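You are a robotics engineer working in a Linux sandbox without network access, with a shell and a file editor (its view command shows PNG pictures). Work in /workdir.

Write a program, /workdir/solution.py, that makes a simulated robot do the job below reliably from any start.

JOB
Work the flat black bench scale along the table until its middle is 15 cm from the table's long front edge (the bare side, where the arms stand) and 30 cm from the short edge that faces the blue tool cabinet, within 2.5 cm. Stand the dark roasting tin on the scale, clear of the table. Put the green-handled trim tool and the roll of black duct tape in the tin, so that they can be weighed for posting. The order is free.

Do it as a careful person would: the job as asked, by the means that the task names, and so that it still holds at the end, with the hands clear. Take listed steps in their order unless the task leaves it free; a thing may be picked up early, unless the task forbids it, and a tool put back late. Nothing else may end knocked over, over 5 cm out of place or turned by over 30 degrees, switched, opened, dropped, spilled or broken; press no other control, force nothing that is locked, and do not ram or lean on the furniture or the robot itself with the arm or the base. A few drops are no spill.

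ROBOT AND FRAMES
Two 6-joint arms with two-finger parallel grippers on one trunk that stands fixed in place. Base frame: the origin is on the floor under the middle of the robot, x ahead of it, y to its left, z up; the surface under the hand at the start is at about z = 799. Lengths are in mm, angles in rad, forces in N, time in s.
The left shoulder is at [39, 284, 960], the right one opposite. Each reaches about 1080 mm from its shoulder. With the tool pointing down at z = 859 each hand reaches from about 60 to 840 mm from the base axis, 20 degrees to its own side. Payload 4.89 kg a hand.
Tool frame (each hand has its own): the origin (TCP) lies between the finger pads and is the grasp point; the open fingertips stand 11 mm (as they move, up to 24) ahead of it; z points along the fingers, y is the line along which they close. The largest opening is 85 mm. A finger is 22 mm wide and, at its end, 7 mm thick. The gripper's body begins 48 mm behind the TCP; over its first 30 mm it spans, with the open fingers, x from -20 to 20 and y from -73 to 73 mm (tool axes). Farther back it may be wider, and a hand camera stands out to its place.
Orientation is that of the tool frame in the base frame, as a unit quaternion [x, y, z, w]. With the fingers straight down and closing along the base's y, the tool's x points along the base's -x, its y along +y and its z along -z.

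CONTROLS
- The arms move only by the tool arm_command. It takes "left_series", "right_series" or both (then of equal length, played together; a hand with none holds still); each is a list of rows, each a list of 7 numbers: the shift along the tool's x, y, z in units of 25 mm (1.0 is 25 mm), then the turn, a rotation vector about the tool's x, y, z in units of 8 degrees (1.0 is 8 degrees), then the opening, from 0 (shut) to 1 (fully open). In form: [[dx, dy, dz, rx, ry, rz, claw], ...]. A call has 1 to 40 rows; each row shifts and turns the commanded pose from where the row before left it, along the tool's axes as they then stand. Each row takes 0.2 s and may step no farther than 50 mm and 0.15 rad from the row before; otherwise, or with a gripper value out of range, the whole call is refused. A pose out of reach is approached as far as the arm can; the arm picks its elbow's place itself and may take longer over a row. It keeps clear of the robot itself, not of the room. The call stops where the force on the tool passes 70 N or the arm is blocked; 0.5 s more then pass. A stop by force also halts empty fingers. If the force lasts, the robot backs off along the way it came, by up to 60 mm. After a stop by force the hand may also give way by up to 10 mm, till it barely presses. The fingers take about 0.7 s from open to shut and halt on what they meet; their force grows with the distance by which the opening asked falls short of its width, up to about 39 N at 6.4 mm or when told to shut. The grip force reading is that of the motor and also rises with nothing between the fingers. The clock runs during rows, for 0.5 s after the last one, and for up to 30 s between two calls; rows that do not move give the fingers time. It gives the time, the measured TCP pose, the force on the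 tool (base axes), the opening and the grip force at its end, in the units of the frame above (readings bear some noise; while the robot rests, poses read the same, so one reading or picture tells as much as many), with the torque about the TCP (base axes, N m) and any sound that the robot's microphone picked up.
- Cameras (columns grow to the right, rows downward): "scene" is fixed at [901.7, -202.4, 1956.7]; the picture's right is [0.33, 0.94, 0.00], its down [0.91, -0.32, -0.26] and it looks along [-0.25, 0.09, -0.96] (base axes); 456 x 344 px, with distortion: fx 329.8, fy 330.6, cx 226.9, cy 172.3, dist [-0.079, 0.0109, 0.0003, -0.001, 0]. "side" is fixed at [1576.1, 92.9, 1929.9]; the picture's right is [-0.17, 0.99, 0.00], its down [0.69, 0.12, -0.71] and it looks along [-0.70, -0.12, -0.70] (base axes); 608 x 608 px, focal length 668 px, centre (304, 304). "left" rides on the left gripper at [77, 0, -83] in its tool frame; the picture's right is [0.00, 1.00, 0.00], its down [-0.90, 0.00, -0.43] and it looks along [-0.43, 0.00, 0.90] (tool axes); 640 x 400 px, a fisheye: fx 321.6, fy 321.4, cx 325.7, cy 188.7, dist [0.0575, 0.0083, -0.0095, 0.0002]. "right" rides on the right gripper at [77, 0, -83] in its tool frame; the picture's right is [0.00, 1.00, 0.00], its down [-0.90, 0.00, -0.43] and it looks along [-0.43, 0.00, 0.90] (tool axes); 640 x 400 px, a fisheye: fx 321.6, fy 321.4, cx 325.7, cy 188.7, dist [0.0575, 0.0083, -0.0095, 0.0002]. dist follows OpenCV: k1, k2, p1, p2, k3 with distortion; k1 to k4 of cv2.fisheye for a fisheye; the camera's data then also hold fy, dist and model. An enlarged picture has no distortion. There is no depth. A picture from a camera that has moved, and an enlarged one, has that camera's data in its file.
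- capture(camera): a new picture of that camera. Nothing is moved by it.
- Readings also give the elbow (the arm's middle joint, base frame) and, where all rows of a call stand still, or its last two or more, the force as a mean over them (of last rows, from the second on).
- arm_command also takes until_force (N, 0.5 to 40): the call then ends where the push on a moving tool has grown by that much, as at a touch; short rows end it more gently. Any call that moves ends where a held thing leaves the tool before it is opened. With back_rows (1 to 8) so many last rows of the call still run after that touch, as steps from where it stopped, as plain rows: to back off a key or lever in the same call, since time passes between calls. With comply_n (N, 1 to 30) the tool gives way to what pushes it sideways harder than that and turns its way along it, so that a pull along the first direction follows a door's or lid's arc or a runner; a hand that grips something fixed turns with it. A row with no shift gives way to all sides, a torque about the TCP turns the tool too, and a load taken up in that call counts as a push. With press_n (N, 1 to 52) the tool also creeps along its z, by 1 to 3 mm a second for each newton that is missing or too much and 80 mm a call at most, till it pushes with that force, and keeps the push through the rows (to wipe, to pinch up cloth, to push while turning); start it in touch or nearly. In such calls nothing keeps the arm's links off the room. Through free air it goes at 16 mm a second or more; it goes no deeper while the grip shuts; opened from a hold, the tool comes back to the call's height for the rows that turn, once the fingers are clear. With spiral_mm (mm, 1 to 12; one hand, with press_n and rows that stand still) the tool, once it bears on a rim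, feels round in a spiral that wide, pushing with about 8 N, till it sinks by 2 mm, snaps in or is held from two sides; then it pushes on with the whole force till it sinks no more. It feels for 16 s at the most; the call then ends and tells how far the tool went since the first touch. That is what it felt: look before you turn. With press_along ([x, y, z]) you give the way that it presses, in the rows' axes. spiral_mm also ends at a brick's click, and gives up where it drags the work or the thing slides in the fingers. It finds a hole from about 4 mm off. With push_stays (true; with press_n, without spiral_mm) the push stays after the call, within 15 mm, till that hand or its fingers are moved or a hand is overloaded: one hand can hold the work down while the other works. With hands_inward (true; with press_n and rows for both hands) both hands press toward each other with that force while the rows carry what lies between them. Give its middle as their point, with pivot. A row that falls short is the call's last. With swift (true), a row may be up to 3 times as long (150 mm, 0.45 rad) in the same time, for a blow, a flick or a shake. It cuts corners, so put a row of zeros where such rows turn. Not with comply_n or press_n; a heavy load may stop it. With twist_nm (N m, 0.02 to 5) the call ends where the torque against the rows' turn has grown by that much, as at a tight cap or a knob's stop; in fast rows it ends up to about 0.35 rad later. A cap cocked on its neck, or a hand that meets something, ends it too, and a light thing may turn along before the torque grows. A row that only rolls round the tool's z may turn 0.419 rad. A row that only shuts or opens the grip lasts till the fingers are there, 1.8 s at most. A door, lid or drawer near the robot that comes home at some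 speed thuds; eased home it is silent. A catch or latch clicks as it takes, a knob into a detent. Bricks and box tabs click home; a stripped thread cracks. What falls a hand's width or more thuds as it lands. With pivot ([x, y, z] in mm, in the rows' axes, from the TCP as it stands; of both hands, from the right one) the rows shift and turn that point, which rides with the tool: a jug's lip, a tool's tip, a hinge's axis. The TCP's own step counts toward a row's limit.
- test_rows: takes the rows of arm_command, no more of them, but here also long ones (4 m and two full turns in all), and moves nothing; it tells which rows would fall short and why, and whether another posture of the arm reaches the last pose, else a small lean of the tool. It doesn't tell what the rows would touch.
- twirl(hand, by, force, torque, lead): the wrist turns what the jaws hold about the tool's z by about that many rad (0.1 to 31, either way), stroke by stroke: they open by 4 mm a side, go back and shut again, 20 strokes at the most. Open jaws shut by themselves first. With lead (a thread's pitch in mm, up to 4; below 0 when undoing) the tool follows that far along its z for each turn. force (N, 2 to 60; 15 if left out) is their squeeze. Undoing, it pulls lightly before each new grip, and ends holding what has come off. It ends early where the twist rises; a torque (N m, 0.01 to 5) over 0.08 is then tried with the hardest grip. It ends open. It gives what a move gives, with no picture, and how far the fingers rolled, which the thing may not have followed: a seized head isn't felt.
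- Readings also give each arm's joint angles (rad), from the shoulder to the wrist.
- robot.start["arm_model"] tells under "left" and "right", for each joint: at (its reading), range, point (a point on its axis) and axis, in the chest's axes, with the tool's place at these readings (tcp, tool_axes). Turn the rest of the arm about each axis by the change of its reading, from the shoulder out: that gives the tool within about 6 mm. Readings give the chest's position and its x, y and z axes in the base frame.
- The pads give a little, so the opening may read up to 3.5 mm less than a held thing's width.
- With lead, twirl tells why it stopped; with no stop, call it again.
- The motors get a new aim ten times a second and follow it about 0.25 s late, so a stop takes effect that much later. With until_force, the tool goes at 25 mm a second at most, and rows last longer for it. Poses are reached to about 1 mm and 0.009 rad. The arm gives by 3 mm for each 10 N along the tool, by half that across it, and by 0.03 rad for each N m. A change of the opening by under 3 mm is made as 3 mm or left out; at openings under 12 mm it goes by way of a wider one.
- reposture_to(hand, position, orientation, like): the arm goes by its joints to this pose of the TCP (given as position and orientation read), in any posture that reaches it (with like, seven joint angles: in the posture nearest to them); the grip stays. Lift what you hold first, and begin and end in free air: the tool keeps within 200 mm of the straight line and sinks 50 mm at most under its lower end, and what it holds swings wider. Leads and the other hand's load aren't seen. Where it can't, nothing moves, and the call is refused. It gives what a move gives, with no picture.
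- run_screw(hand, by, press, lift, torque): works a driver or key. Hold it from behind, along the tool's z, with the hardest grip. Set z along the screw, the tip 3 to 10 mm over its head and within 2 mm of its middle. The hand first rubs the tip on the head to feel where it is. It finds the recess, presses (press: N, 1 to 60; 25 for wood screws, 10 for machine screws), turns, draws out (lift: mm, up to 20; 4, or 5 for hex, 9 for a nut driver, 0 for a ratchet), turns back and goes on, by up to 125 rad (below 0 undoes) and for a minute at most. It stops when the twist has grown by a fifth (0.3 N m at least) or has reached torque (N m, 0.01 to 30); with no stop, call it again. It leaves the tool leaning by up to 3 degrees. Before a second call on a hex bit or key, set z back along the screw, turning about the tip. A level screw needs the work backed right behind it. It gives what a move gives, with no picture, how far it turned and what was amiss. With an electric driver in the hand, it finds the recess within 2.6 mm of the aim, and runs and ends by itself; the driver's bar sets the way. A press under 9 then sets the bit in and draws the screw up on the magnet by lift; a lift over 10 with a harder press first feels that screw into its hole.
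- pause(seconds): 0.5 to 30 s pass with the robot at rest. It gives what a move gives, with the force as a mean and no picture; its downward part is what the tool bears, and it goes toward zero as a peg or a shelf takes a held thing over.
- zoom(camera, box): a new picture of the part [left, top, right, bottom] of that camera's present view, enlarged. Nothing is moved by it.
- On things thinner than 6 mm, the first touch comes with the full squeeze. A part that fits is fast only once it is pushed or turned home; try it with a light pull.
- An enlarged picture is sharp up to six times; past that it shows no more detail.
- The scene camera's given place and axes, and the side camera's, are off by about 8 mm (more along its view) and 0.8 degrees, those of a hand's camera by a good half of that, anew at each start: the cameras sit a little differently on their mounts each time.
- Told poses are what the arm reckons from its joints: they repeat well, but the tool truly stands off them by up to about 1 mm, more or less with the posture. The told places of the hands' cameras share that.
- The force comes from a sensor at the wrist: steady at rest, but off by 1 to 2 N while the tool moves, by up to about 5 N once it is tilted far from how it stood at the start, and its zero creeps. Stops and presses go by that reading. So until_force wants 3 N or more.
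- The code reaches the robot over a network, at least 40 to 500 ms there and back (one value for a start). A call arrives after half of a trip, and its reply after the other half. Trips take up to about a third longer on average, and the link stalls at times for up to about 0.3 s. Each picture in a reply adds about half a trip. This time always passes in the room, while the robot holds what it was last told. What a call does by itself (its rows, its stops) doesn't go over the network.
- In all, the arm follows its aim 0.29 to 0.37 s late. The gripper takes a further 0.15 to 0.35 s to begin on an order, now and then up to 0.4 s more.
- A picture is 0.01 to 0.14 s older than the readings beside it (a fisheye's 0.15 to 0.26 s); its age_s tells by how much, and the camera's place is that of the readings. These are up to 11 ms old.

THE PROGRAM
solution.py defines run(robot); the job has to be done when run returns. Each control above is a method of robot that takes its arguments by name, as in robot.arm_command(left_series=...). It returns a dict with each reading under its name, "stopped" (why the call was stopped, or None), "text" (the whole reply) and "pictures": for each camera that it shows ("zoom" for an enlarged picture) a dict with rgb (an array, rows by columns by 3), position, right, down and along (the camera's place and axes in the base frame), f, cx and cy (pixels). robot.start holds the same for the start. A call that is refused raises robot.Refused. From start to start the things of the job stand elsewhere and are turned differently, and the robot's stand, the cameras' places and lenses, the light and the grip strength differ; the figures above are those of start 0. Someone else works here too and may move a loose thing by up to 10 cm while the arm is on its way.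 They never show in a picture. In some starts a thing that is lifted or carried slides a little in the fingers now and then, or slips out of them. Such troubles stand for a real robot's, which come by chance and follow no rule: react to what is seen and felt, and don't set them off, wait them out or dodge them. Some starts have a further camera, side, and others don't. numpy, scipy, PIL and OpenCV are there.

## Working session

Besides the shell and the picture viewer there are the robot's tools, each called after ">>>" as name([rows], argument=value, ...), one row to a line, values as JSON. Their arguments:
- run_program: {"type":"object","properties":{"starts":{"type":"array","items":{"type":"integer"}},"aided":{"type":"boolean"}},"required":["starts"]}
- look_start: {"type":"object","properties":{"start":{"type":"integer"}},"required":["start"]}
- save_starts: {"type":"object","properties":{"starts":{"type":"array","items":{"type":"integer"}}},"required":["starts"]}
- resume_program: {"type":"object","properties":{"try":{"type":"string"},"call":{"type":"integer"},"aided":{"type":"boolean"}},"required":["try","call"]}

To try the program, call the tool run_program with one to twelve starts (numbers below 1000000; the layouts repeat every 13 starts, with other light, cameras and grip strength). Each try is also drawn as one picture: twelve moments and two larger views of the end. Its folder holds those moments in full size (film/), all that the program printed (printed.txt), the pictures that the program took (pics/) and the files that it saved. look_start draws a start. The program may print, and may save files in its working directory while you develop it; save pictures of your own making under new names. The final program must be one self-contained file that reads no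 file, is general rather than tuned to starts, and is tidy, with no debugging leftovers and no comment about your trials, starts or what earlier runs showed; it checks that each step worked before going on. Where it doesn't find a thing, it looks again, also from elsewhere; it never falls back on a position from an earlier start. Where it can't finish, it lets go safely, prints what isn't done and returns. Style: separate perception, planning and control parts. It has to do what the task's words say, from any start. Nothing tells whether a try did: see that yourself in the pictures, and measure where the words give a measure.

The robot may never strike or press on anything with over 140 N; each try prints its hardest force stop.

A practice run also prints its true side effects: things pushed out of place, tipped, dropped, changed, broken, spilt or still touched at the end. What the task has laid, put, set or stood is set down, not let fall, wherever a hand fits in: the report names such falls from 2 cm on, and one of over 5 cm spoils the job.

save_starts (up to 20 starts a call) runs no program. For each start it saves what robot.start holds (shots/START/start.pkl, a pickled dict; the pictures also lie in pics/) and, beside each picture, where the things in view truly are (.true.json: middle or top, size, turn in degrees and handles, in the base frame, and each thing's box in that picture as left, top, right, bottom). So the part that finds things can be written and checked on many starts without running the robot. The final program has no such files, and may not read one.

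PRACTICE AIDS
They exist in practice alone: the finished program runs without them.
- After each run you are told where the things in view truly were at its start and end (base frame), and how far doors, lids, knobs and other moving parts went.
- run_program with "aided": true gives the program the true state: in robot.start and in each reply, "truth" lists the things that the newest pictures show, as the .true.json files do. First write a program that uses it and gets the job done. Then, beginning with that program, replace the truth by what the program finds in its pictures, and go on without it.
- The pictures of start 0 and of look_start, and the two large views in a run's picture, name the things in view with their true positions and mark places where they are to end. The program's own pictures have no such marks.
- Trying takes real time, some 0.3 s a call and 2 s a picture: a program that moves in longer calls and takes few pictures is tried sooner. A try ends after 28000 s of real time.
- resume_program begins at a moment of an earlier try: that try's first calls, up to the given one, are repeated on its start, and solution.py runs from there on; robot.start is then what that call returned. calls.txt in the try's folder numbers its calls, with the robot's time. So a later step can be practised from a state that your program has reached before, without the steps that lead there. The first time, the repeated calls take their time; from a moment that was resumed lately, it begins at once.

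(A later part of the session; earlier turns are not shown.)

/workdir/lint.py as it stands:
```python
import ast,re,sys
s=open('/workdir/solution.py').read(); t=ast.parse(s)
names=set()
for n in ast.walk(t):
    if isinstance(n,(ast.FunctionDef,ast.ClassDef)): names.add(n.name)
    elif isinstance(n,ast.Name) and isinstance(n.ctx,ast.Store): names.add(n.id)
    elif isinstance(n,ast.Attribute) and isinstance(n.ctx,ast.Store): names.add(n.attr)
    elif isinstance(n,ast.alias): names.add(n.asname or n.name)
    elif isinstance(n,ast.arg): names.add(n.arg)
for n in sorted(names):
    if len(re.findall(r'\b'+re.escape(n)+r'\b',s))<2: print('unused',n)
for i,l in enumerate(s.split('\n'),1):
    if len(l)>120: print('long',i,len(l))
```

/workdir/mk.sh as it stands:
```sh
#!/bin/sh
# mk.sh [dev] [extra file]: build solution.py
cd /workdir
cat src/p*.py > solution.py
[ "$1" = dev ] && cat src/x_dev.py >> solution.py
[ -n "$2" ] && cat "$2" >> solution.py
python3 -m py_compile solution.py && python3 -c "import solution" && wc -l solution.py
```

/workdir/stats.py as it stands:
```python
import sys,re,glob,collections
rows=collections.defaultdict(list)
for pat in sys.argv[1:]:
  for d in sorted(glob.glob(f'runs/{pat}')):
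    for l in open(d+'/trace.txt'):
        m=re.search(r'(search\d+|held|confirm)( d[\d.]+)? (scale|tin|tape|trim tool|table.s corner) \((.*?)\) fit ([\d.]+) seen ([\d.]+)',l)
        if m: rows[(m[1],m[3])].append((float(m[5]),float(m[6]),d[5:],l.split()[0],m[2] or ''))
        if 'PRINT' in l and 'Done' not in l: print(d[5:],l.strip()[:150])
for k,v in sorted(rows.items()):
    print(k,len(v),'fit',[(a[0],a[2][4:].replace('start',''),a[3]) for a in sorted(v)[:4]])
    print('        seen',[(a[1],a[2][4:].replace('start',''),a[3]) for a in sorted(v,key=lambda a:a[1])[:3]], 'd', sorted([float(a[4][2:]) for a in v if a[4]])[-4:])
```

>>> run_program(starts=[13,20,21,22,23,24,25,27,28,29,30,31], aided=true)

```text
start 13: the program ran to its end; ended at 383 s after 188 calls; force stops 0; side effects: none; picture: runs/015_start13/film.png
truly, at the start (base frame, mm): bench scale middle [463.0, -154.0, 806.0], turned -65.0 degrees; bare table strip top [425.0, 200.0, 797.0], turned -90.0 degrees; roasting tin middle [362.0, 302.0, 822.0], turned -86.0 degrees; bench scale pan top [479.0, -146.0, 815.0], turned -65.0 degrees; trim clip tool middle [736.0, 248.0, 813.0], turned -90.0 degrees; duct tape roll middle [843.0, -449.0, 824.0], turned -90.0 degrees; flashlight middle [756.0, 302.0, 817.0], turned -58.0 degrees; 13 mm hex socket middle [807.0, 233.0, 813.0], turned 110.0 degrees; star-drive screw middle [792.0, 171.0, 806.0], turned -163.0 degrees; port gasket middle [747.0, -193.0, 869.0], turned -90.0 degrees; hose pliers middle [772.0, 102.0, 805.0], turned -90.0 degrees; near second captive bolt middle [684.0, -168.0, 842.0], slid to -0.0 (shut 0.0, open 10.0); rail bolt middle [735.0, -255.0, 853.0], turned -90.0 degrees; star-drive screw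 middle [803.0, 188.0, 806.0], turned -152.0 degrees; rail bolt middle [720.0, -148.0, 853.0], turned -90.0 degrees; near third captive bolt middle [700.0, -270.0, 842.0], slid to -0.0 (shut 0.0, open 10.0)
truly, at the end (base frame, mm): bench scale middle [426.0, -299.0, 806.0], turned -65.0 degrees; bare table strip top [425.0, 200.0, 797.0], turned -90.0 degrees; roasting tin middle [450.0, -289.0, 840.0], turned -66.0 degrees; bench scale pan top [442.0, -291.0, 815.0], turned -65.0 degrees; trim clip tool middle [422.0, -298.0, 832.0], turned 158.0 degrees; duct tape roll middle [495.0, -342.0, 843.0], turned -137.0 degrees; bench scale tare button middle [371.0, -385.0, 816.0], slid to -0.0 (shut 0.0, open 2.0)
truly, parts that move: near second captive bolt slides from 0 (shut) to 10 (open) mm: -0 at the start, -0 to -0 on the way, -0 at the end; near third captive bolt slides from 0 (shut) to 10 (open) mm: -0 at the start, -0 to -0 on the way, -0 at the end; pliers handle turns from 0 (shut) to 22 (open) degrees: -0 at the start, -0 to -0 on the way, -0 at the end; lockout tail cap turns from 0 (shut) to 90 (open) degrees: 0 at the start, 0 to 0 on the way, 0 at the end; telescopic handle slides from 0 (shut) to 70 (open) mm: -0 at the start, -0 to -0 on the way, -0 at the end; bench scale tare button slides from 0 (shut) to 2 (open) mm: -0 at the start, -0 to -0 on the way, -0 at the end; near right captive bolt slides from 0 (shut) to 10 (open) mm: -0 at the start, -0 to -0 on the way, -0 at the end; far right captive bolt slides from 0 (shut) to 10 (open) mm: -0 at the start, -0 to -0 on the way, -0 at the end
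Looking again: dropped on purpose.
Done.

start 20: the program ran to its end; ended at 324 s after 163 calls; force stops 0; side effects: none; picture: runs/015_start20/film.png
truly, at the start (base frame, mm): bench scale middle [487.0, -191.0, 806.0], turned -65.0 degrees; bare table strip top [475.0, 150.0, 797.0], turned -90.0 degrees; roasting tin middle [521.0, 346.0, 822.0], turned 91.0 degrees; bench scale pan top [503.0, -183.0, 815.0], turned -65.0 degrees; trim clip tool middle [786.0, 198.0, 813.0], turned -90.0 degrees; duct tape roll middle [817.0, -579.0, 824.0], turned -9.0 degrees; near third captive bolt middle [750.0, -320.0, 842.0], slid to -0.0 (shut 0.0, open 10.0); rail bolt middle [785.0, -305.0, 853.0], turned -90.0 degrees; bench scale tare button middle [432.0, -277.0, 816.0], slid to -0.0 (shut 0.0, open 2.0); near right captive bolt middle [792.0, -416.0, 849.0], slid to -0.0 (shut 0.0, open 10.0); port gasket middle [812.0, -345.0, 869.0], turned -90.0 degrees; near second captive bolt middle [733.0, -218.0, 842.0], slid to -0.0 (shut 0.0, open 10.0); dust cap middle [754.0, -478.0, 811.0], turned -90.0 degrees; oil-stained paper wad middle [802.0, -343.0, 832.0]; port gasket middle [797.0, -243.0, 869.0], turned -90.0 degrees; rail bolt middle [770.0, -198.0, 853.0], turned -90.0 degrees
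truly, at the end (base frame, mm): bench scale middle [482.0, -351.0, 806.0], turned -65.0 degrees; bare table strip top [475.0, 150.0, 797.0], turned -90.0 degrees; roasting tin middle [505.0, -340.0, 840.0], turned 115.0 degrees; bench scale pan top [498.0, -344.0, 815.0], turned -65.0 degrees; trim clip tool middle [476.0, -350.0, 832.0], turned 158.0 degrees; duct tape roll middle [552.0, -390.0, 843.0], turned -11.0 degrees; bench scale tare button middle [428.0, -437.0, 816.0], slid to -0.0 (shut 0.0, open 2.0)
truly, parts that move: near third captive bolt slides from 0 (shut) to 10 (open) mm: -0 at the start, -0 to -0 on the way, -0 at the end; bench scale tare button slides from 0 (shut) to 2 (open) mm: -0 at the start, -0 to -0 on the way, -0 at the end; near right captive bolt slides from 0 (shut) to 10 (open) mm: -0 at the start, -0 to -0 on the way, -0 at the end; near second captive bolt slides from 0 (shut) to 10 (open) mm: -0 at the start, -0 to -0 on the way, -0 at the end; near left captive bolt slides from 0 (shut) to 10 (open) mm: -0 at the start, -0 to -0 on the way, -0 at the end; pliers handle turns from 0 (shut) to 22 (open) degrees: -0 at the start, -0 to -0 on the way, -0 at the end; lockout tail cap turns from 0 (shut) to 90 (open) degrees: 0 at the start, 0 to 0 on the way, 0 at the end; far right captive bolt slides from 0 (shut) to 10 (open) mm: -0 at the start, -0 to -0 on the way, -0 at the end
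Done.

start 21: the program ran to its end; ended at 404 s after 210 calls; force stops 0; side effects: none; picture: runs/015_start21/film.png
truly, at the start (base frame, mm): bench scale middle [542.0, -211.0, 806.0], turned -65.0 degrees; bare table strip top [525.0, 150.0, 797.0], turned -90.0 degrees; roasting tin middle [522.0, 245.0, 822.0], turned 52.0 degrees; bench scale pan top [558.0, -204.0, 815.0], turned -65.0 degrees; trim clip tool middle [836.0, 198.0, 813.0], turned -90.0 degrees; duct tape roll middle [921.0, -548.0, 824.0], turned 92.0 degrees; near right captive bolt middle [842.0, -416.0, 849.0], slid to -0.0 (shut 0.0, open 10.0); port gasket middle [862.0, -345.0, 869.0], turned -90.0 degrees; rail bolt middle [835.0, -305.0, 853.0], turned -90.0 degrees; dust cap middle [804.0, -478.0, 811.0], turned -90.0 degrees; oil-stained paper wad middle [852.0, -343.0, 832.0]; port gasket middle [847.0, -243.0, 869.0], turned -90.0 degrees; near second captive bolt middle [783.0, -218.0, 842.0], slid to -0.0 (shut 0.0, open 10.0); bench scale tare button middle [487.0, -297.0, 816.0], slid to -0.0 (shut 0.0, open 2.0); rail bolt middle [820.0, -198.0, 853.0], turned -90.0 degrees; port gasket middle [916.0, -297.0, 869.0], turned -90.0 degrees
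truly, at the end (base frame, mm): bench scale middle [532.0, -354.0, 806.0], turned -65.0 degrees; bare table strip top [525.0, 150.0, 797.0], turned -90.0 degrees; roasting tin middle [556.0, -344.0, 840.0], turned 113.0 degrees; bench scale pan top [549.0, -347.0, 815.0], turned -65.0 degrees; trim clip tool middle [528.0, -353.0, 832.0], turned 156.0 degrees; duct tape roll middle [603.0, -400.0, 843.0], turned 61.0 degrees; bench scale tare button middle [477.0, -440.0, 816.0], slid to -0.0 (shut 0.0, open 2.0)
truly, parts that move: near right captive bolt slides from 0 (shut) to 10 (open) mm: -0 at the start, -0 to -0 on the way, -0 at the end; near second captive bolt slides from 0 (shut) to 10 (open) mm: -0 at the start, -0 to -0 on the way, -0 at the end; bench scale tare button slides from 0 (shut) to 2 (open) mm: -0 at the start, -0 to -0 on the way, -0 at the end; lockout tail cap turns from 0 (shut) to 90 (open) degrees: 0 at the start, 0 to 0 on the way, 0 at the end; pliers handle turns from 0 (shut) to 22 (open) degrees: -0 at the start, -0 to -0 on the way, -0 at the end; near third captive bolt slides from 0 (shut) to 10 (open) mm: -0 at the start, -0 to -0 on the way, -0 at the end; far right captive bolt slides from 0 (shut) to 10 (open) mm: -0 at the start, -0 to -0 on the way, -0 at the end; near left captive bolt slides from 0 (shut) to 10 (open) mm: -0 at the start, -0 to -0 on the way, -0 at the end
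Looking again: the scale is no longer where it was seen.
Done.

start 22: the program ran to its end; ended at 394 s after 186 calls; force stops 0; side effects: none; picture: runs/015_start22/film.png
truly, at the start (base frame, mm): bench scale middle [512.0, -136.0, 806.0], turned -65.0 degrees; bare table strip top [475.0, 200.0, 797.0], turned -90.0 degrees; roasting tin middle [447.0, 204.0, 822.0], turned -85.0 degrees; bench scale pan top [528.0, -129.0, 815.0], turned -65.0 degrees; trim clip tool middle [786.0, 248.0, 813.0], turned -90.0 degrees; duct tape roll middle [855.0, -489.0, 824.0], turned 173.0 degrees; near left captive bolt middle [742.0, -27.0, 847.0], slid to -0.0 (shut 0.0, open 10.0); flashlight middle [806.0, 302.0, 817.0], turned -58.0 degrees; hose pliers middle [822.0, 102.0, 805.0], turned -90.0 degrees; pliers handle middle [811.0, 84.0, 805.0], turned to -0.0 degrees (shut 0.0, open 22.0); star-drive screw middle [842.0, 171.0, 806.0], turned -163.0 degrees; far left captive bolt middle [846.0, 20.0, 846.0], slid to -0.0 (shut 0.0, open 10.0); universal joint middle [805.0, 28.0, 807.0], turned 57.0 degrees; rusty hex screw middle [849.0, 161.0, 806.0], turned -172.0 degrees; magnetic pick-up tool middle [848.0, 75.0, 812.0], turned 140.0 degrees; port gasket middle [834.0, -38.0, 869.0], turned -90.0 degrees
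truly, at the end (base frame, mm): bench scale middle [482.0, -299.0, 806.0], turned -65.0 degrees; bare table strip top [475.0, 200.0, 797.0], turned -90.0 degrees; roasting tin middle [508.0, -289.0, 840.0], turned -65.0 degrees; bench scale pan top [498.0, -291.0, 815.0], turned -65.0 degrees; trim clip tool middle [481.0, -300.0, 832.0], turned 157.0 degrees; duct tape roll middle [556.0, -343.0, 843.0], turned 143.0 degrees; bench scale tare button middle [428.0, -386.0, 816.0], slid to -0.0 (shut 0.0, open 2.0)
truly, parts that move: near left captive bolt slides from 0 (shut) to 10 (open) mm: -0 at the start, -0 to -0 on the way, -0 at the end; pliers handle turns from 0 (shut) to 22 (open) degrees: -0 at the start, -0 to -0 on the way, -0 at the end; far left captive bolt slides from 0 (shut) to 10 (open) mm: -0 at the start, -0 to -0 on the way, -0 at the end; lockout tail cap turns from 0 (shut) to 90 (open) degrees: 0 at the start, 0 to 0 on the way, 0 at the end; bench scale tare button slides from 0 (shut) to 2 (open) mm: -0 at the start, -0 to -0 on the way, -0 at the end; near second captive bolt slides from 0 (shut) to 10 (open) mm: -0 at the start, -0 to -0 on the way, -0 at the end; near right captive bolt slides from 0 (shut) to 10 (open) mm: -0 at the start, -0 to -0 on the way, -0 at the end; near third captive bolt slides from 0 (shut) to 10 (open) mm: -0 at the start, -0 to -0 on the way, -0 at the end
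Looking again: the trim tool slipped out of the fingers.
Done.

start 23: the program ran to its end; ended at 379 s after 174 calls; force stops 0; side effects: none; picture: runs/015_start23/film.png
truly, at the start (base frame, mm): bench scale middle [561.0, -158.0, 806.0], turned -65.0 degrees; bare table strip top [525.0, 200.0, 797.0], turned -90.0 degrees; roasting tin middle [570.0, 180.0, 822.0], turned -86.0 degrees; bench scale pan top [577.0, -151.0, 815.0], turned -65.0 degrees; trim clip tool middle [836.0, 248.0, 813.0], turned -90.0 degrees; duct tape roll middle [943.0, -449.0, 824.0], turned -90.0 degrees; bench scale tare button middle [506.0, -244.0, 816.0], slid to -0.0 (shut 0.0, open 2.0); rail bolt middle [820.0, -148.0, 853.0], turned -90.0 degrees; rail bolt middle [835.0, -255.0, 853.0], turned -90.0 degrees; port gasket middle [847.0, -193.0, 869.0], turned -90.0 degrees
truly, at the end (base frame, mm): bench scale middle [531.0, -299.0, 806.0], turned -66.0 degrees; bare table strip top [525.0, 200.0, 797.0], turned -90.0 degrees; roasting tin middle [552.0, -292.0, 840.0], turned -66.0 degrees; bench scale pan top [548.0, -292.0, 815.0], turned -66.0 degrees; trim clip tool middle [523.0, -303.0, 832.0], turned 156.0 degrees; duct tape roll middle [598.0, -348.0, 843.0], turned -139.0 degrees; bench scale tare button middle [476.0, -385.0, 816.0], slid to -0.0 (shut 0.0, open 2.0)
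truly, parts that move: bench scale tare button slides from 0 (shut) to 2 (open) mm: -0 at the start, -0 to -0 on the way, -0 at the end; pliers handle turns from 0 (shut) to 22 (open) degrees: -0 at the start, -0 to -0 on the way, -0 at the end; lockout tail cap turns from 0 (shut) to 90 (open) degrees: 0 at the start, 0 to 0 on the way, 0 at the end; flashlight button slides from 0 (shut) to 2 (open) mm: -0 at the start, -0 to -0 on the way, -0 at the end; near second captive bolt slides from 0 (shut) to 10 (open) mm: -0 at the start, -0 to -0 on the way, -0 at the end; far right captive bolt slides from 0 (shut) to 10 (open) mm: -0 at the start, -0 to -0 on the way, -0 at the end; near right captive bolt slides from 0 (shut) to 10 (open) mm: -0 at the start, -0 to -0 on the way, -0 at the end; near third captive bolt slides from 0 (shut) to 10 (open) mm: -0 at the start, -0 to -0 on the way, -0 at the end
Done.

start 24: the program ran to its end; ended at 348 s after 185 calls; force stops 0; side effects: none; picture: runs/015_start24/film.png
truly, at the start (base frame, mm): bench scale middle [469.0, -90.0, 806.0], turned -65.0 degrees; bare table strip top [425.0, 250.0, 797.0], turned -90.0 degrees; roasting tin middle [426.0, 349.0, 822.0], turned 10.0 degrees; bench scale pan top [485.0, -82.0, 815.0], turned -65.0 degrees; trim clip tool middle [736.0, 298.0, 813.0], turned -90.0 degrees; duct tape roll middle [843.0, -399.0, 824.0], turned -90.0 degrees; near third captive bolt middle [700.0, -220.0, 842.0], slid to -0.0 (shut 0.0, open 10.0); port gasket middle [762.0, -245.0, 869.0], turned -90.0 degrees; rail bolt middle [735.0, -205.0, 853.0], turned -90.0 degrees; near right captive bolt middle [742.0, -316.0, 849.0], slid to -0.0 (shut 0.0, open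 10.0); port gasket middle [747.0, -143.0, 869.0], turned -90.0 degrees; oil-stained paper wad middle [752.0, -243.0, 832.0]; near second captive bolt middle [684.0, -118.0, 842.0], slid to -0.0 (shut 0.0, open 10.0); dust cap middle [704.0, -378.0, 811.0], turned -90.0 degrees; rail bolt middle [720.0, -98.0, 853.0], turned -90.0 degrees; port gasket middle [816.0, -197.0, 869.0], turned -90.0 degrees
truly, at the end (base frame, mm): bench scale middle [426.0, -251.0, 806.0], turned -65.0 degrees; bare table strip top [425.0, 250.0, 797.0], turned -90.0 degrees; roasting tin middle [448.0, -241.0, 840.0], turned -66.0 degrees; bench scale pan top [443.0, -243.0, 815.0], turned -65.0 degrees; trim clip tool middle [421.0, -251.0, 832.0], turned 157.0 degrees; duct tape roll middle [494.0, -295.0, 843.0], turned -152.0 degrees
truly, parts that move: near third captive bolt slides from 0 (shut) to 10 (open) mm: -0 at the start, -0 to -0 on the way, -0 at the end; near right captive bolt slides from 0 (shut) to 10 (open) mm: -0 at the start, -0 to -0 on the way, -0 at the end; near second captive bolt slides from 0 (shut) to 10 (open) mm: -0 at the start, -0 to -0 on the way, -0 at the end; near left captive bolt slides from 0 (shut) to 10 (open) mm: -0 at the start, -0 to -0 on the way, -0 at the end; pliers handle turns from 0 (shut) to 22 (open) degrees: -0 at the start, -0 to -0 on the way, -0 at the end; telescopic handle slides from 0 (shut) to 70 (open) mm: -0 at the start, -0 to -0 on the way, -0 at the end; far left captive bolt slides from 0 (shut) to 10 (open) mm: -0 at the start, -0 to -0 on the way, -0 at the end; flashlight button slides from 0 (shut) to 2 (open) mm: -0 at the start, -0 to -0 on the way, -0 at the end
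Done.

start 25: the program ran to its end; ended at 317 s after 165 calls; force stops 0; side effects: none; picture: runs/015_start25/film.png
truly, at the start (base frame, mm): bench scale middle [569.0, -196.0, 806.0], turned -65.0 degrees; bare table strip top [525.0, 150.0, 797.0], turned -90.0 degrees; roasting tin middle [533.0, 234.0, 822.0], turned -80.0 degrees; bench scale pan top [585.0, -189.0, 815.0], turned -65.0 degrees; trim clip tool middle [836.0, 198.0, 813.0], turned -90.0 degrees; duct tape roll middle [943.0, -499.0, 824.0], turned -90.0 degrees; bench scale tare button middle [514.0, -282.0, 816.0], slid to -0.0 (shut 0.0, open 2.0); rail bolt middle [835.0, -305.0, 853.0], turned -90.0 degrees; near right captive bolt middle [842.0, -416.0, 849.0], slid to -0.0 (shut 0.0, open 10.0); port gasket middle [862.0, -345.0, 869.0], turned -90.0 degrees; dust cap middle [804.0, -478.0, 811.0], turned -90.0 degrees; port gasket middle [847.0, -243.0, 869.0], turned -90.0 degrees; oil-stained paper wad middle [852.0, -343.0, 832.0]; rail bolt middle [820.0, -198.0, 853.0], turned -90.0 degrees; port gasket middle [916.0, -297.0, 869.0], turned -90.0 degrees; port gasket middle [831.0, -138.0, 869.0], turned -90.0 degrees
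truly, at the end (base frame, mm): bench scale middle [532.0, -349.0, 806.0], turned -65.0 degrees; bare table strip top [525.0, 150.0, 797.0], turned -90.0 degrees; roasting tin middle [555.0, -338.0, 840.0], turned -65.0 degrees; bench scale pan top [548.0, -342.0, 815.0], turned -65.0 degrees; trim clip tool middle [527.0, -347.0, 832.0], turned 157.0 degrees; duct tape roll middle [602.0, -388.0, 843.0], turned -134.0 degrees; bench scale tare button middle [477.0, -436.0, 816.0], slid to -0.0 (shut 0.0, open 2.0)
truly, parts that move: bench scale tare button slides from 0 (shut) to 2 (open) mm: -0 at the start, -0 to -0 on the way, -0 at the end; near right captive bolt slides from 0 (shut) to 10 (open) mm: -0 at the start, -0 to -0 on the way, -0 at the end; lockout tail cap turns from 0 (shut) to 90 (open) degrees: 0 at the start, 0 to 0 on the way, 0 at the end; pliers handle turns from 0 (shut) to 22 (open) degrees: -0 at the start, -0 to -0 on the way, -0 at the end; near second captive bolt slides from 0 (shut) to 10 (open) mm: -0 at the start, -0 to -0 on the way, -0 at the end; near third captive bolt slides from 0 (shut) to 10 (open) mm: -0 at the start, -0 to -0 on the way, -0 at the end; far right captive bolt slides from 0 (shut) to 10 (open) mm: -0 at the start, -0 to -0 on the way, -0 at the end; near left captive bolt slides from 0 (shut) to 10 (open) mm: -0 at the start, -0 to -0 on the way, -0 at the end
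Done.

start 27: the program ran to its end; ended at 390 s after 205 calls; force stops 0; side effects: none; picture: runs/015_start27/film.png
truly, at the start (base frame, mm): bench scale middle [487.0, -133.0, 806.0], turned -65.0 degrees; bare table strip top [475.0, 200.0, 797.0], turned -90.0 degrees; roasting tin middle [498.0, 254.0, 822.0], turned 110.0 degrees; bench scale pan top [503.0, -125.0, 815.0], turned -65.0 degrees; trim clip tool middle [786.0, 248.0, 813.0], turned -90.0 degrees; duct tape roll middle [857.0, -466.0, 824.0], turned 85.0 degrees; bench scale tare button middle [432.0, -219.0, 816.0], slid to -0.0 (shut 0.0, open 2.0); flashlight middle [806.0, 302.0, 817.0], turned -58.0 degrees; near second captive bolt middle [734.0, -168.0, 842.0], slid to -0.0 (shut 0.0, open 10.0); near third captive bolt middle [750.0, -270.0, 842.0], slid to -0.0 (shut 0.0, open 10.0); rail bolt middle [770.0, -148.0, 853.0], turned -90.0 degrees; hose pliers middle [822.0, 102.0, 805.0], turned -90.0 degrees; 13 mm hex socket middle [857.0, 233.0, 813.0], turned 110.0 degrees; star-drive screw middle [842.0, 171.0, 806.0], turned -163.0 degrees; pliers handle middle [811.0, 84.0, 805.0], turned to -0.0 degrees (shut 0.0, open 22.0); star-drive screw middle [853.0, 188.0, 806.0], turned -152.0 degrees
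truly, at the end (base frame, mm): bench scale middle [481.0, -300.0, 806.0], turned -66.0 degrees; bare table strip top [475.0, 200.0, 797.0], turned -90.0 degrees; roasting tin middle [503.0, -289.0, 840.0], turned 113.0 degrees; bench scale pan top [497.0, -292.0, 815.0], turned -66.0 degrees; trim clip tool middle [475.0, -297.0, 832.0], turned 156.0 degrees; duct tape roll middle [549.0, -343.0, 843.0], turned 39.0 degrees; bench scale tare button middle [425.0, -385.0, 816.0], slid to -0.0 (shut 0.0, open 2.0)
truly, parts that move: bench scale tare button slides from 0 (shut) to 2 (open) mm: -0 at the start, -0 to -0 on the way, -0 at the end; near second captive bolt slides from 0 (shut) to 10 (open) mm: -0 at the start, -0 to -0 on the way, -0 at the end; near third captive bolt slides from 0 (shut) to 10 (open) mm: -0 at the start, -0 to -0 on the way, -0 at the end; pliers handle turns from 0 (shut) to 22 (open) degrees: -0 at the start, -0 to -0 on the way, -0 at the end; near left captive bolt slides from 0 (shut) to 10 (open) mm: -0 at the start, -0 to -0 on the way, -0 at the end; lockout tail cap turns from 0 (shut) to 90 (open) degrees: 0 at the start, 0 to 0 on the way, 0 at the end; flashlight button slides from 0 (shut) to 2 (open) mm: -0 at the start, -0 to -0 on the way, -0 at the end; far right captive bolt slides from 0 (shut) to 10 (open) mm: -0 at the start, -0 to -0 on the way, -0 at the end
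Looking again: something is in the fingers' way beside the scale.
Done.

start 28: the program ran to its end; ended at 356 s after 175 calls; force stops 0; side effects: none; picture: runs/015_start28/film.png
truly, at the start (base frame, mm): bench scale middle [535.0, -160.0, 806.0], turned -65.0 degrees; bare table strip top [525.0, 200.0, 797.0], turned -90.0 degrees; roasting tin middle [524.0, 417.0, 822.0], turned -92.0 degrees; bench scale pan top [551.0, -153.0, 815.0], turned -65.0 degrees; trim clip tool middle [836.0, 248.0, 813.0], turned -90.0 degrees; duct tape roll middle [943.0, -449.0, 824.0], turned -90.0 degrees; bench scale tare button middle [480.0, -246.0, 816.0], slid to -0.0 (shut 0.0, open 2.0); rail bolt middle [835.0, -255.0, 853.0], turned -90.0 degrees; rail bolt middle [820.0, -148.0, 853.0], turned -90.0 degrees; port gasket middle [847.0, -193.0, 869.0], turned -90.0 degrees
truly, at the end (base frame, mm): bench scale middle [532.0, -301.0, 806.0], turned -65.0 degrees; bare table strip top [525.0, 200.0, 797.0], turned -90.0 degrees; roasting tin middle [556.0, -291.0, 840.0], turned -64.0 degrees; bench scale pan top [549.0, -294.0, 815.0], turned -65.0 degrees; trim clip tool middle [528.0, -302.0, 832.0], turned 158.0 degrees; duct tape roll middle [605.0, -343.0, 843.0], turned -28.0 degrees; bench scale tare button middle [478.0, -388.0, 816.0], slid to -0.0 (shut 0.0, open 2.0)
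truly, parts that move: bench scale tare button slides from 0 (shut) to 2 (open) mm: -0 at the start, -0 to -0 on the way, -0 at the end; pliers handle turns from 0 (shut) to 22 (open) degrees: -0 at the start, -0 to -0 on the way, -0 at the end; lockout tail cap turns from 0 (shut) to 90 (open) degrees: 0 at the start, 0 to 0 on the way, 0 at the end; near right captive bolt slides from 0 (shut) to 10 (open) mm: -0 at the start, -0 to -0 on the way, -0 at the end; near second captive bolt slides from 0 (shut) to 10 (open) mm: -0 at the start, -0 to -0 on the way, -0 at the end; far right captive bolt slides from 0 (shut) to 10 (open) mm: -0 at the start, -0 to -0 on the way, -0 at the end; near third captive bolt slides from 0 (shut) to 10 (open) mm: -0 at the start, -0 to -0 on the way, -0 at the end; near left captive bolt slides from 0 (shut) to 10 (open) mm: -0 at the start, -0 to -0 on the way, -0 at the end
Looking again: the tape is no longer where it was seen.
Done.

start 29: the program ran to its end; ended at 418 s after 221 calls; force stops 0; side effects: none; picture: runs/015_start29/film.png
truly, at the start (base frame, mm): bench scale middle [498.0, -188.0, 806.0], turned -65.0 degrees; bare table strip top [475.0, 150.0, 797.0], turned -90.0 degrees; roasting tin middle [438.0, 304.0, 822.0], turned 78.0 degrees; bench scale pan top [514.0, -180.0, 815.0], turned -65.0 degrees; trim clip tool middle [786.0, 198.0, 813.0], turned -90.0 degrees; duct tape roll middle [893.0, -499.0, 824.0], turned -90.0 degrees; rail bolt middle [785.0, -305.0, 853.0], turned -90.0 degrees; port gasket middle [812.0, -345.0, 869.0], turned -90.0 degrees; port gasket middle [797.0, -243.0, 869.0], turned -90.0 degrees; rail bolt middle [770.0, -198.0, 853.0], turned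 -90.0 degrees; near right captive bolt middle [792.0, -416.0, 849.0], slid to -0.0 (shut 0.0, open 10.0); bench scale tare button middle [443.0, -274.0, 816.0], slid to -0.0 (shut 0.0, open 2.0); oil-stained paper wad middle [802.0, -343.0, 832.0]; port gasket middle [781.0, -138.0, 869.0], turned -90.0 degrees; port gasket middle [866.0, -297.0, 869.0], turned -90.0 degrees; dust cap middle [754.0, -478.0, 811.0], turned -90.0 degrees
truly, at the end (base frame, mm): bench scale middle [481.0, -351.0, 806.0], turned -65.0 degrees; bare table strip top [475.0, 150.0, 797.0], turned -90.0 degrees; roasting tin middle [501.0, -339.0, 840.0], turned 114.0 degrees; bench scale pan top [497.0, -343.0, 815.0], turned -65.0 degrees; trim clip tool middle [471.0, -350.0, 832.0], turned 156.0 degrees; duct tape roll middle [545.0, -394.0, 843.0], turned -17.0 degrees; bench scale tare button middle [425.0, -437.0, 816.0], slid to -0.0 (shut 0.0, open 2.0)
truly, parts that move: near right captive bolt slides from 0 (shut) to 10 (open) mm: -0 at the start, -0 to -0 on the way, -0 at the end; bench scale tare button slides from 0 (shut) to 2 (open) mm: -0 at the start, -0 to -0 on the way, -0 at the end; near left captive bolt slides from 0 (shut) to 10 (open) mm: -0 at the start, -0 to -0 on the way, -0 at the end; lockout tail cap turns from 0 (shut) to 90 (open) degrees: 0 at the start, 0 to 0 on the way, 0 at the end; near second captive bolt slides from 0 (shut) to 10 (open) mm: -0 at the start, -0 to -0 on the way, -0 at the end; far right captive bolt slides from 0 (shut) to 10 (open) mm: -0 at the start, -0 to -0 on the way, -0 at the end; near third captive bolt slides from 0 (shut) to 10 (open) mm: -0 at the start, -0 to -0 on the way, -0 at the end; swivel drive turns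 from -10 (shut) to 115 (open) degrees: 0 at the start, 0 to 0 on the way, 0 at the end
Done.

start 30: the program ran to its end; ended at 367 s after 185 calls; force stops 0; side effects: none; picture: runs/015_start30/film.png
truly, at the start (base frame, mm): bench scale middle [485.0, -106.0, 806.0], turned -65.0 degrees; bare table strip top [475.0, 250.0, 797.0], turned -90.0 degrees; roasting tin middle [502.0, 404.0, 822.0], turned 84.0 degrees; bench scale pan top [501.0, -98.0, 815.0], turned -65.0 degrees; trim clip tool middle [786.0, 298.0, 813.0], turned -90.0 degrees; duct tape roll middle [893.0, -399.0, 824.0], turned -90.0 degrees; rail bolt middle [785.0, -205.0, 853.0], turned -90.0 degrees; port gasket middle [812.0, -245.0, 869.0], turned -90.0 degrees; port gasket middle [797.0, -143.0, 869.0], turned -90.0 degrees; near right captive bolt middle [792.0, -316.0, 849.0], slid to -0.0 (shut 0.0, open 10.0); rail bolt middle [770.0, -98.0, 853.0], turned -90.0 degrees; oil-stained paper wad middle [802.0, -243.0, 832.0]; port gasket middle [866.0, -197.0, 869.0], turned -90.0 degrees; bench scale tare button middle [430.0, -192.0, 816.0], slid to -0.0 (shut 0.0, open 2.0); dust cap middle [754.0, -378.0, 811.0], turned -90.0 degrees; port gasket middle [781.0, -38.0, 869.0], turned -90.0 degrees
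truly, at the end (base frame, mm): bench scale middle [481.0, -249.0, 806.0], turned -65.0 degrees; bare table strip top [475.0, 250.0, 797.0], turned -90.0 degrees; roasting tin middle [504.0, -239.0, 840.0], turned 114.0 degrees; bench scale pan top [498.0, -241.0, 815.0], turned -65.0 degrees; trim clip tool middle [476.0, -249.0, 832.0], turned 157.0 degrees; duct tape roll middle [552.0, -294.0, 843.0], turned -15.0 degrees
truly, parts that move: near right captive bolt slides from 0 (shut) to 10 (open) mm: -0 at the start, -0 to -0 on the way, -0 at the end; bench scale tare button slides from 0 (shut) to 2 (open) mm: -0 at the start, -0 to -0 on the way, -0 at the end; pliers handle turns from 0 (shut) to 22 (open) degrees: -0 at the start, -0 to -0 on the way, 0 at the end; far left captive bolt slides from 0 (shut) to 10 (open) mm: -0 at the start, -0 to -0 on the way, -0 at the end; telescopic handle slides from 0 (shut) to 70 (open) mm: -0 at the start, -0 to -0 on the way, -0 at the end; flashlight button slides from 0 (shut) to 2 (open) mm: -0 at the start, -0 to -0 on the way, -0 at the end; near third captive bolt slides from 0 (shut) to 10 (open) mm: -0 at the start, -0 to -0 on the way, -0 at the end; far right captive bolt slides from 0 (shut) to 10 (open) mm: -0 at the start, -0 to -0 on the way, -0 at the end
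Looking again: the trim tool slipped out of the fingers.
Done.

start 31: the program ran to its end; ended at 313 s after 163 calls; force stops 0; side effects: none; picture: runs/015_start31/film.png
truly, at the start (base frame, mm): bench scale middle [480.0, -138.0, 806.0], turned -65.0 degrees; bare table strip top [475.0, 200.0, 797.0], turned -90.0 degrees; roasting tin middle [474.0, 366.0, 822.0], turned -53.0 degrees; bench scale pan top [496.0, -130.0, 815.0], turned -65.0 degrees; trim clip tool middle [786.0, 248.0, 813.0], turned -90.0 degrees; duct tape roll middle [893.0, -449.0, 824.0], turned -90.0 degrees; bench scale tare button middle [425.0, -224.0, 816.0], slid to -0.0 (shut 0.0, open 2.0); near second captive bolt middle [734.0, -168.0, 842.0], slid to -0.0 (shut 0.0, open 10.0); near third captive bolt middle [750.0, -270.0, 842.0], slid to -0.0 (shut 0.0, open 10.0); rail bolt middle [770.0, -148.0, 853.0], turned -90.0 degrees; rail bolt middle [785.0, -255.0, 853.0], turned -90.0 degrees; port gasket middle [797.0, -193.0, 869.0], turned -90.0 degrees; flashlight middle [806.0, 302.0, 817.0], turned -58.0 degrees; port gasket middle [781.0, -88.0, 869.0], turned -90.0 degrees; port gasket middle [812.0, -295.0, 869.0], turned -90.0 degrees; hose pliers middle [822.0, 102.0, 805.0], turned -90.0 degrees
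truly, at the end (base frame, mm): bench scale middle [480.0, -300.0, 806.0], turned -65.0 degrees; bare table strip top [475.0, 200.0, 797.0], turned -90.0 degrees; roasting tin middle [504.0, -292.0, 840.0], turned -65.0 degrees; bench scale pan top [496.0, -293.0, 815.0], turned -65.0 degrees; trim clip tool middle [475.0, -303.0, 832.0], turned 157.0 degrees; duct tape roll middle [549.0, -348.0, 843.0], turned -20.0 degrees; bench scale tare button middle [425.0, -387.0, 816.0], slid to -0.0 (shut 0.0, open 2.0)
truly, parts that move: bench scale tare button slides from 0 (shut) to 2 (open) mm: -0 at the start, -0 to -0 on the way, -0 at the end; near second captive bolt slides from 0 (shut) to 10 (open) mm: -0 at the start, -0 to -0 on the way, -0 at the end; near third captive bolt slides from 0 (shut) to 10 (open) mm: -0 at the start, -0 to -0 on the way, -0 at the end; pliers handle turns from 0 (shut) to 22 (open) degrees: -0 at the start, -0 to -0 on the way, -0 at the end; far left captive bolt slides from 0 (shut) to 10 (open) mm: -0 at the start, -0 to -0 on the way, -0 at the end; swivel drive turns from -10 (shut) to 115 (open) degrees: 0 at the start, 0 to 0 on the way, 0 at the end; lockout tail cap turns from 0 (shut) to 90 (open) degrees: 0 at the start, 0 to 0 on the way, 0 at the end; near right captive bolt slides from 0 (shut) to 10 (open) mm: -0 at the start, -0 to -0 on the way, -0 at the end
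Done.
```

```bash
cd /workdir && ./mk.sh && python3 lint.py; wc -l solution.py; ls; ls src
```

```text
1473 solution.py
unused __matmul__
1473 solution.py
__pycache__
cam0.py
dev.py
ed.py
lib0.py
lint.py
m1.py
mk.sh
mont.py
mounts.pkl
ov.py
pics
runs
scen.py
shots
show.py
solution.py
src
src_onehand
src_v012
start0
stats.py
t1.py
t10.py
t2.py
t3.py
t4.py
t5.py
t6.pkl
t6.py
t7.py
t8.py
t9.py
tc.py
tp.py
tr.sh
v
p1_base.py
p2_view.py
p3_find.py
p4_plan.py
p5_control.py
p6_job.py
x_dev.py
```

```bash
cd /workdir && python3 stats.py '015_*' 2>&1 | tail -40
```

```text
('confirm', 'scale') 89 fit [(0.46, '21', '77.9'), (0.55, '27', '74.9'), (0.7, '24', '64.9'), (0.7, '25', '70.3')]
        seen [(0.22, '27', '153.1'), (0.23, '27', '209.3'), (0.27, '21', '77.9')] d [2.0, 2.1, 2.1, 2.3]
('confirm', 'tape') 25 fit [(0.13, '28', '298.0'), (0.68, '28', '321.4'), (0.7, '29', '387.5'), (0.76, '31', '282.4')]
        seen [(0.62, '21', '373.9'), (0.62, '24', '317.7'), (0.63, '13', '351.4')] d [2.1, 2.1, 2.2, 2.2]
('confirm', 'tin') 86 fit [(0.57, '22', '192.2'), (0.57, '29', '264.3'), (0.66, '13', '165.3'), (0.67, '29', '284.7')]
        seen [(0.23, '21', '185.8'), (0.27, '21', '384.4'), (0.28, '21', '246.3')] d [2.5, 2.7, 2.8, 3.2]
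('confirm', 'trim tool') 30 fit [(0.64, '13', '297.6'), (0.73, '28', '244.6'), (0.76, '13', '290.2'), (0.81, '29', '329.0')]
        seen [(0.55, '27', '306.2'), (0.62, '30', '280.8'), (0.63, '23', '274.6')] d [0.6, 0.6, 0.6, 0.7]
('held', 'tape') 36 fit [(0.74, '28', '328.1'), (0.76, '31', '286.8'), (0.77, '29', '391.9'), (0.79, '30', '338.9')]
        seen [(0.49, '13', '356.5'), (0.49, '27', '365.8'), (0.49, '27', '371.2')] d []
('held', 'trim tool') 39 fit [(0.67, '28', '272.7'), (0.73, '28', '250.1'), (0.76, '29', '355.6'), (0.79, '29', '346.3')]
        seen [(0.48, '13', '302.4'), (0.48, '27', '310.8'), (0.48, '27', '323.2')] d []
('search190', 'scale') 3 fit [(0.64, '29', '247.1'), (1.0, '21', '81.6'), (1.0, '27', '80.3')]
        seen [(0.38, '29', '247.1'), (0.95, '21', '81.6'), (0.95, '27', '80.3')] d []
('search190', 'tape') 1 fit [(1.0, '28', '307.9')]
        seen [(0.89, '28', '307.9')] d []
('search190', 'trim tool') 1 fit [(0.95, '30', '262.9')]
        seen [(0.69, '30', '262.9')] d []
('search30', 'scale') 96 fit [(0.63, '27', '80.3'), (0.64, '21', '81.6'), (0.9, '13', '68.4'), (0.9, '22', '69.9')]
        seen [(0.17, '29', '247.1'), (0.29, '29', '250.4'), (0.32, '23', '247.2')] d []
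('search30', 'tape') 25 fit [(0.19, '28', '307.9'), (0.98, '20', '281.6'), (0.99, '22', '343.3'), (0.99, '30', '363.1')]
        seen [(0.94, '21', '400.6'), (0.97, '22', '389.2'), (0.98, '28', '351.6')] d []
('search30', 'tin') 58 fit [(0.88, '23', '180.2'), (0.89, '24', '343.6'), (0.89, '20', '275.3'), (0.89, '24', '239.2')]
        seen [(0.9, '21', '400.6'), (0.9, '22', '389.2'), (0.9, '28', '351.6')] d []
('search30', 'trim tool') 41 fit [(0.12, '30', '262.9'), (0.89, '24', '343.6'), (0.9, '13', '379.0'), (0.9, '20', '320.5')]
        seen [(0.74, '28', '229.0'), (0.77, '22', '236.9'), (0.77, '23', '256.8')] d []
('search300', "table's corner") 24 fit [(0.99, '27', '52.5'), (0.99, '31', '53.8'), (0.99, '27', '43.5'), (0.99, '31', '44.7')]
        seen [(0.81, '28', '56.4'), (0.82, '23', '64.6'), (0.85, '21', '45.3')] d []
('search350', 'tape') 4 fit [(0.21, '21', '348.2'), (0.3, '21', '335.2'), (0.31, '21', '339.5'), (1.0, '21', '356.8')]
        seen [(0.79, '21', '335.2'), (0.93, '21', '339.5'), (0.93, '21', '348.2')] d []
('search350', 'tin') 2 fit [(0.63, '23', '170.9'), (0.92, '23', '176.2')]
        seen [(0.59, '23', '170.9'), (0.83, '23', '176.2')] d []
('search420', 'scale') 12 fit [(0.94, '24', '44.1'), (0.97, '25', '47.8'), (0.98, '13', '50.1'), (0.99, '21', '45.3')]
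        seen [(0.78, '23', '54.6'), (0.79, '22', '51.3'), (0.79, '28', '47.0')] d []
('search420', 'tape') 13 fit [(0.32, '21', '54.4'), (0.98, '20', '54.5'), (1.0, '21', '54.4'), (1.0, '25', '56.8')]
        seen [(0.41, '21', '54.4'), (0.82, '20', '54.5'), (0.92, '25', '56.8')] d []
('search420', 'tin') 13 fit [(0.71, '23', '64.6'), (0.74, '23', '64.6'), (0.79, '21', '54.4'), (0.79, '20', '54.5')]
        seen [(0.54, '23', '64.6'), (0.73, '23', '64.6'), (0.78, '28', '56.4')] d []
('search420', 'trim tool') 12 fit [(0.85, '21', '54.4'), (0.87, '25', '56.8'), (0.88, '20', '54.5'), (0.89, '23', '64.6')]
        seen [(1.0, '13', '60.0'), (1.0, '20', '54.5'), (1.0, '21', '54.4')] d []
```

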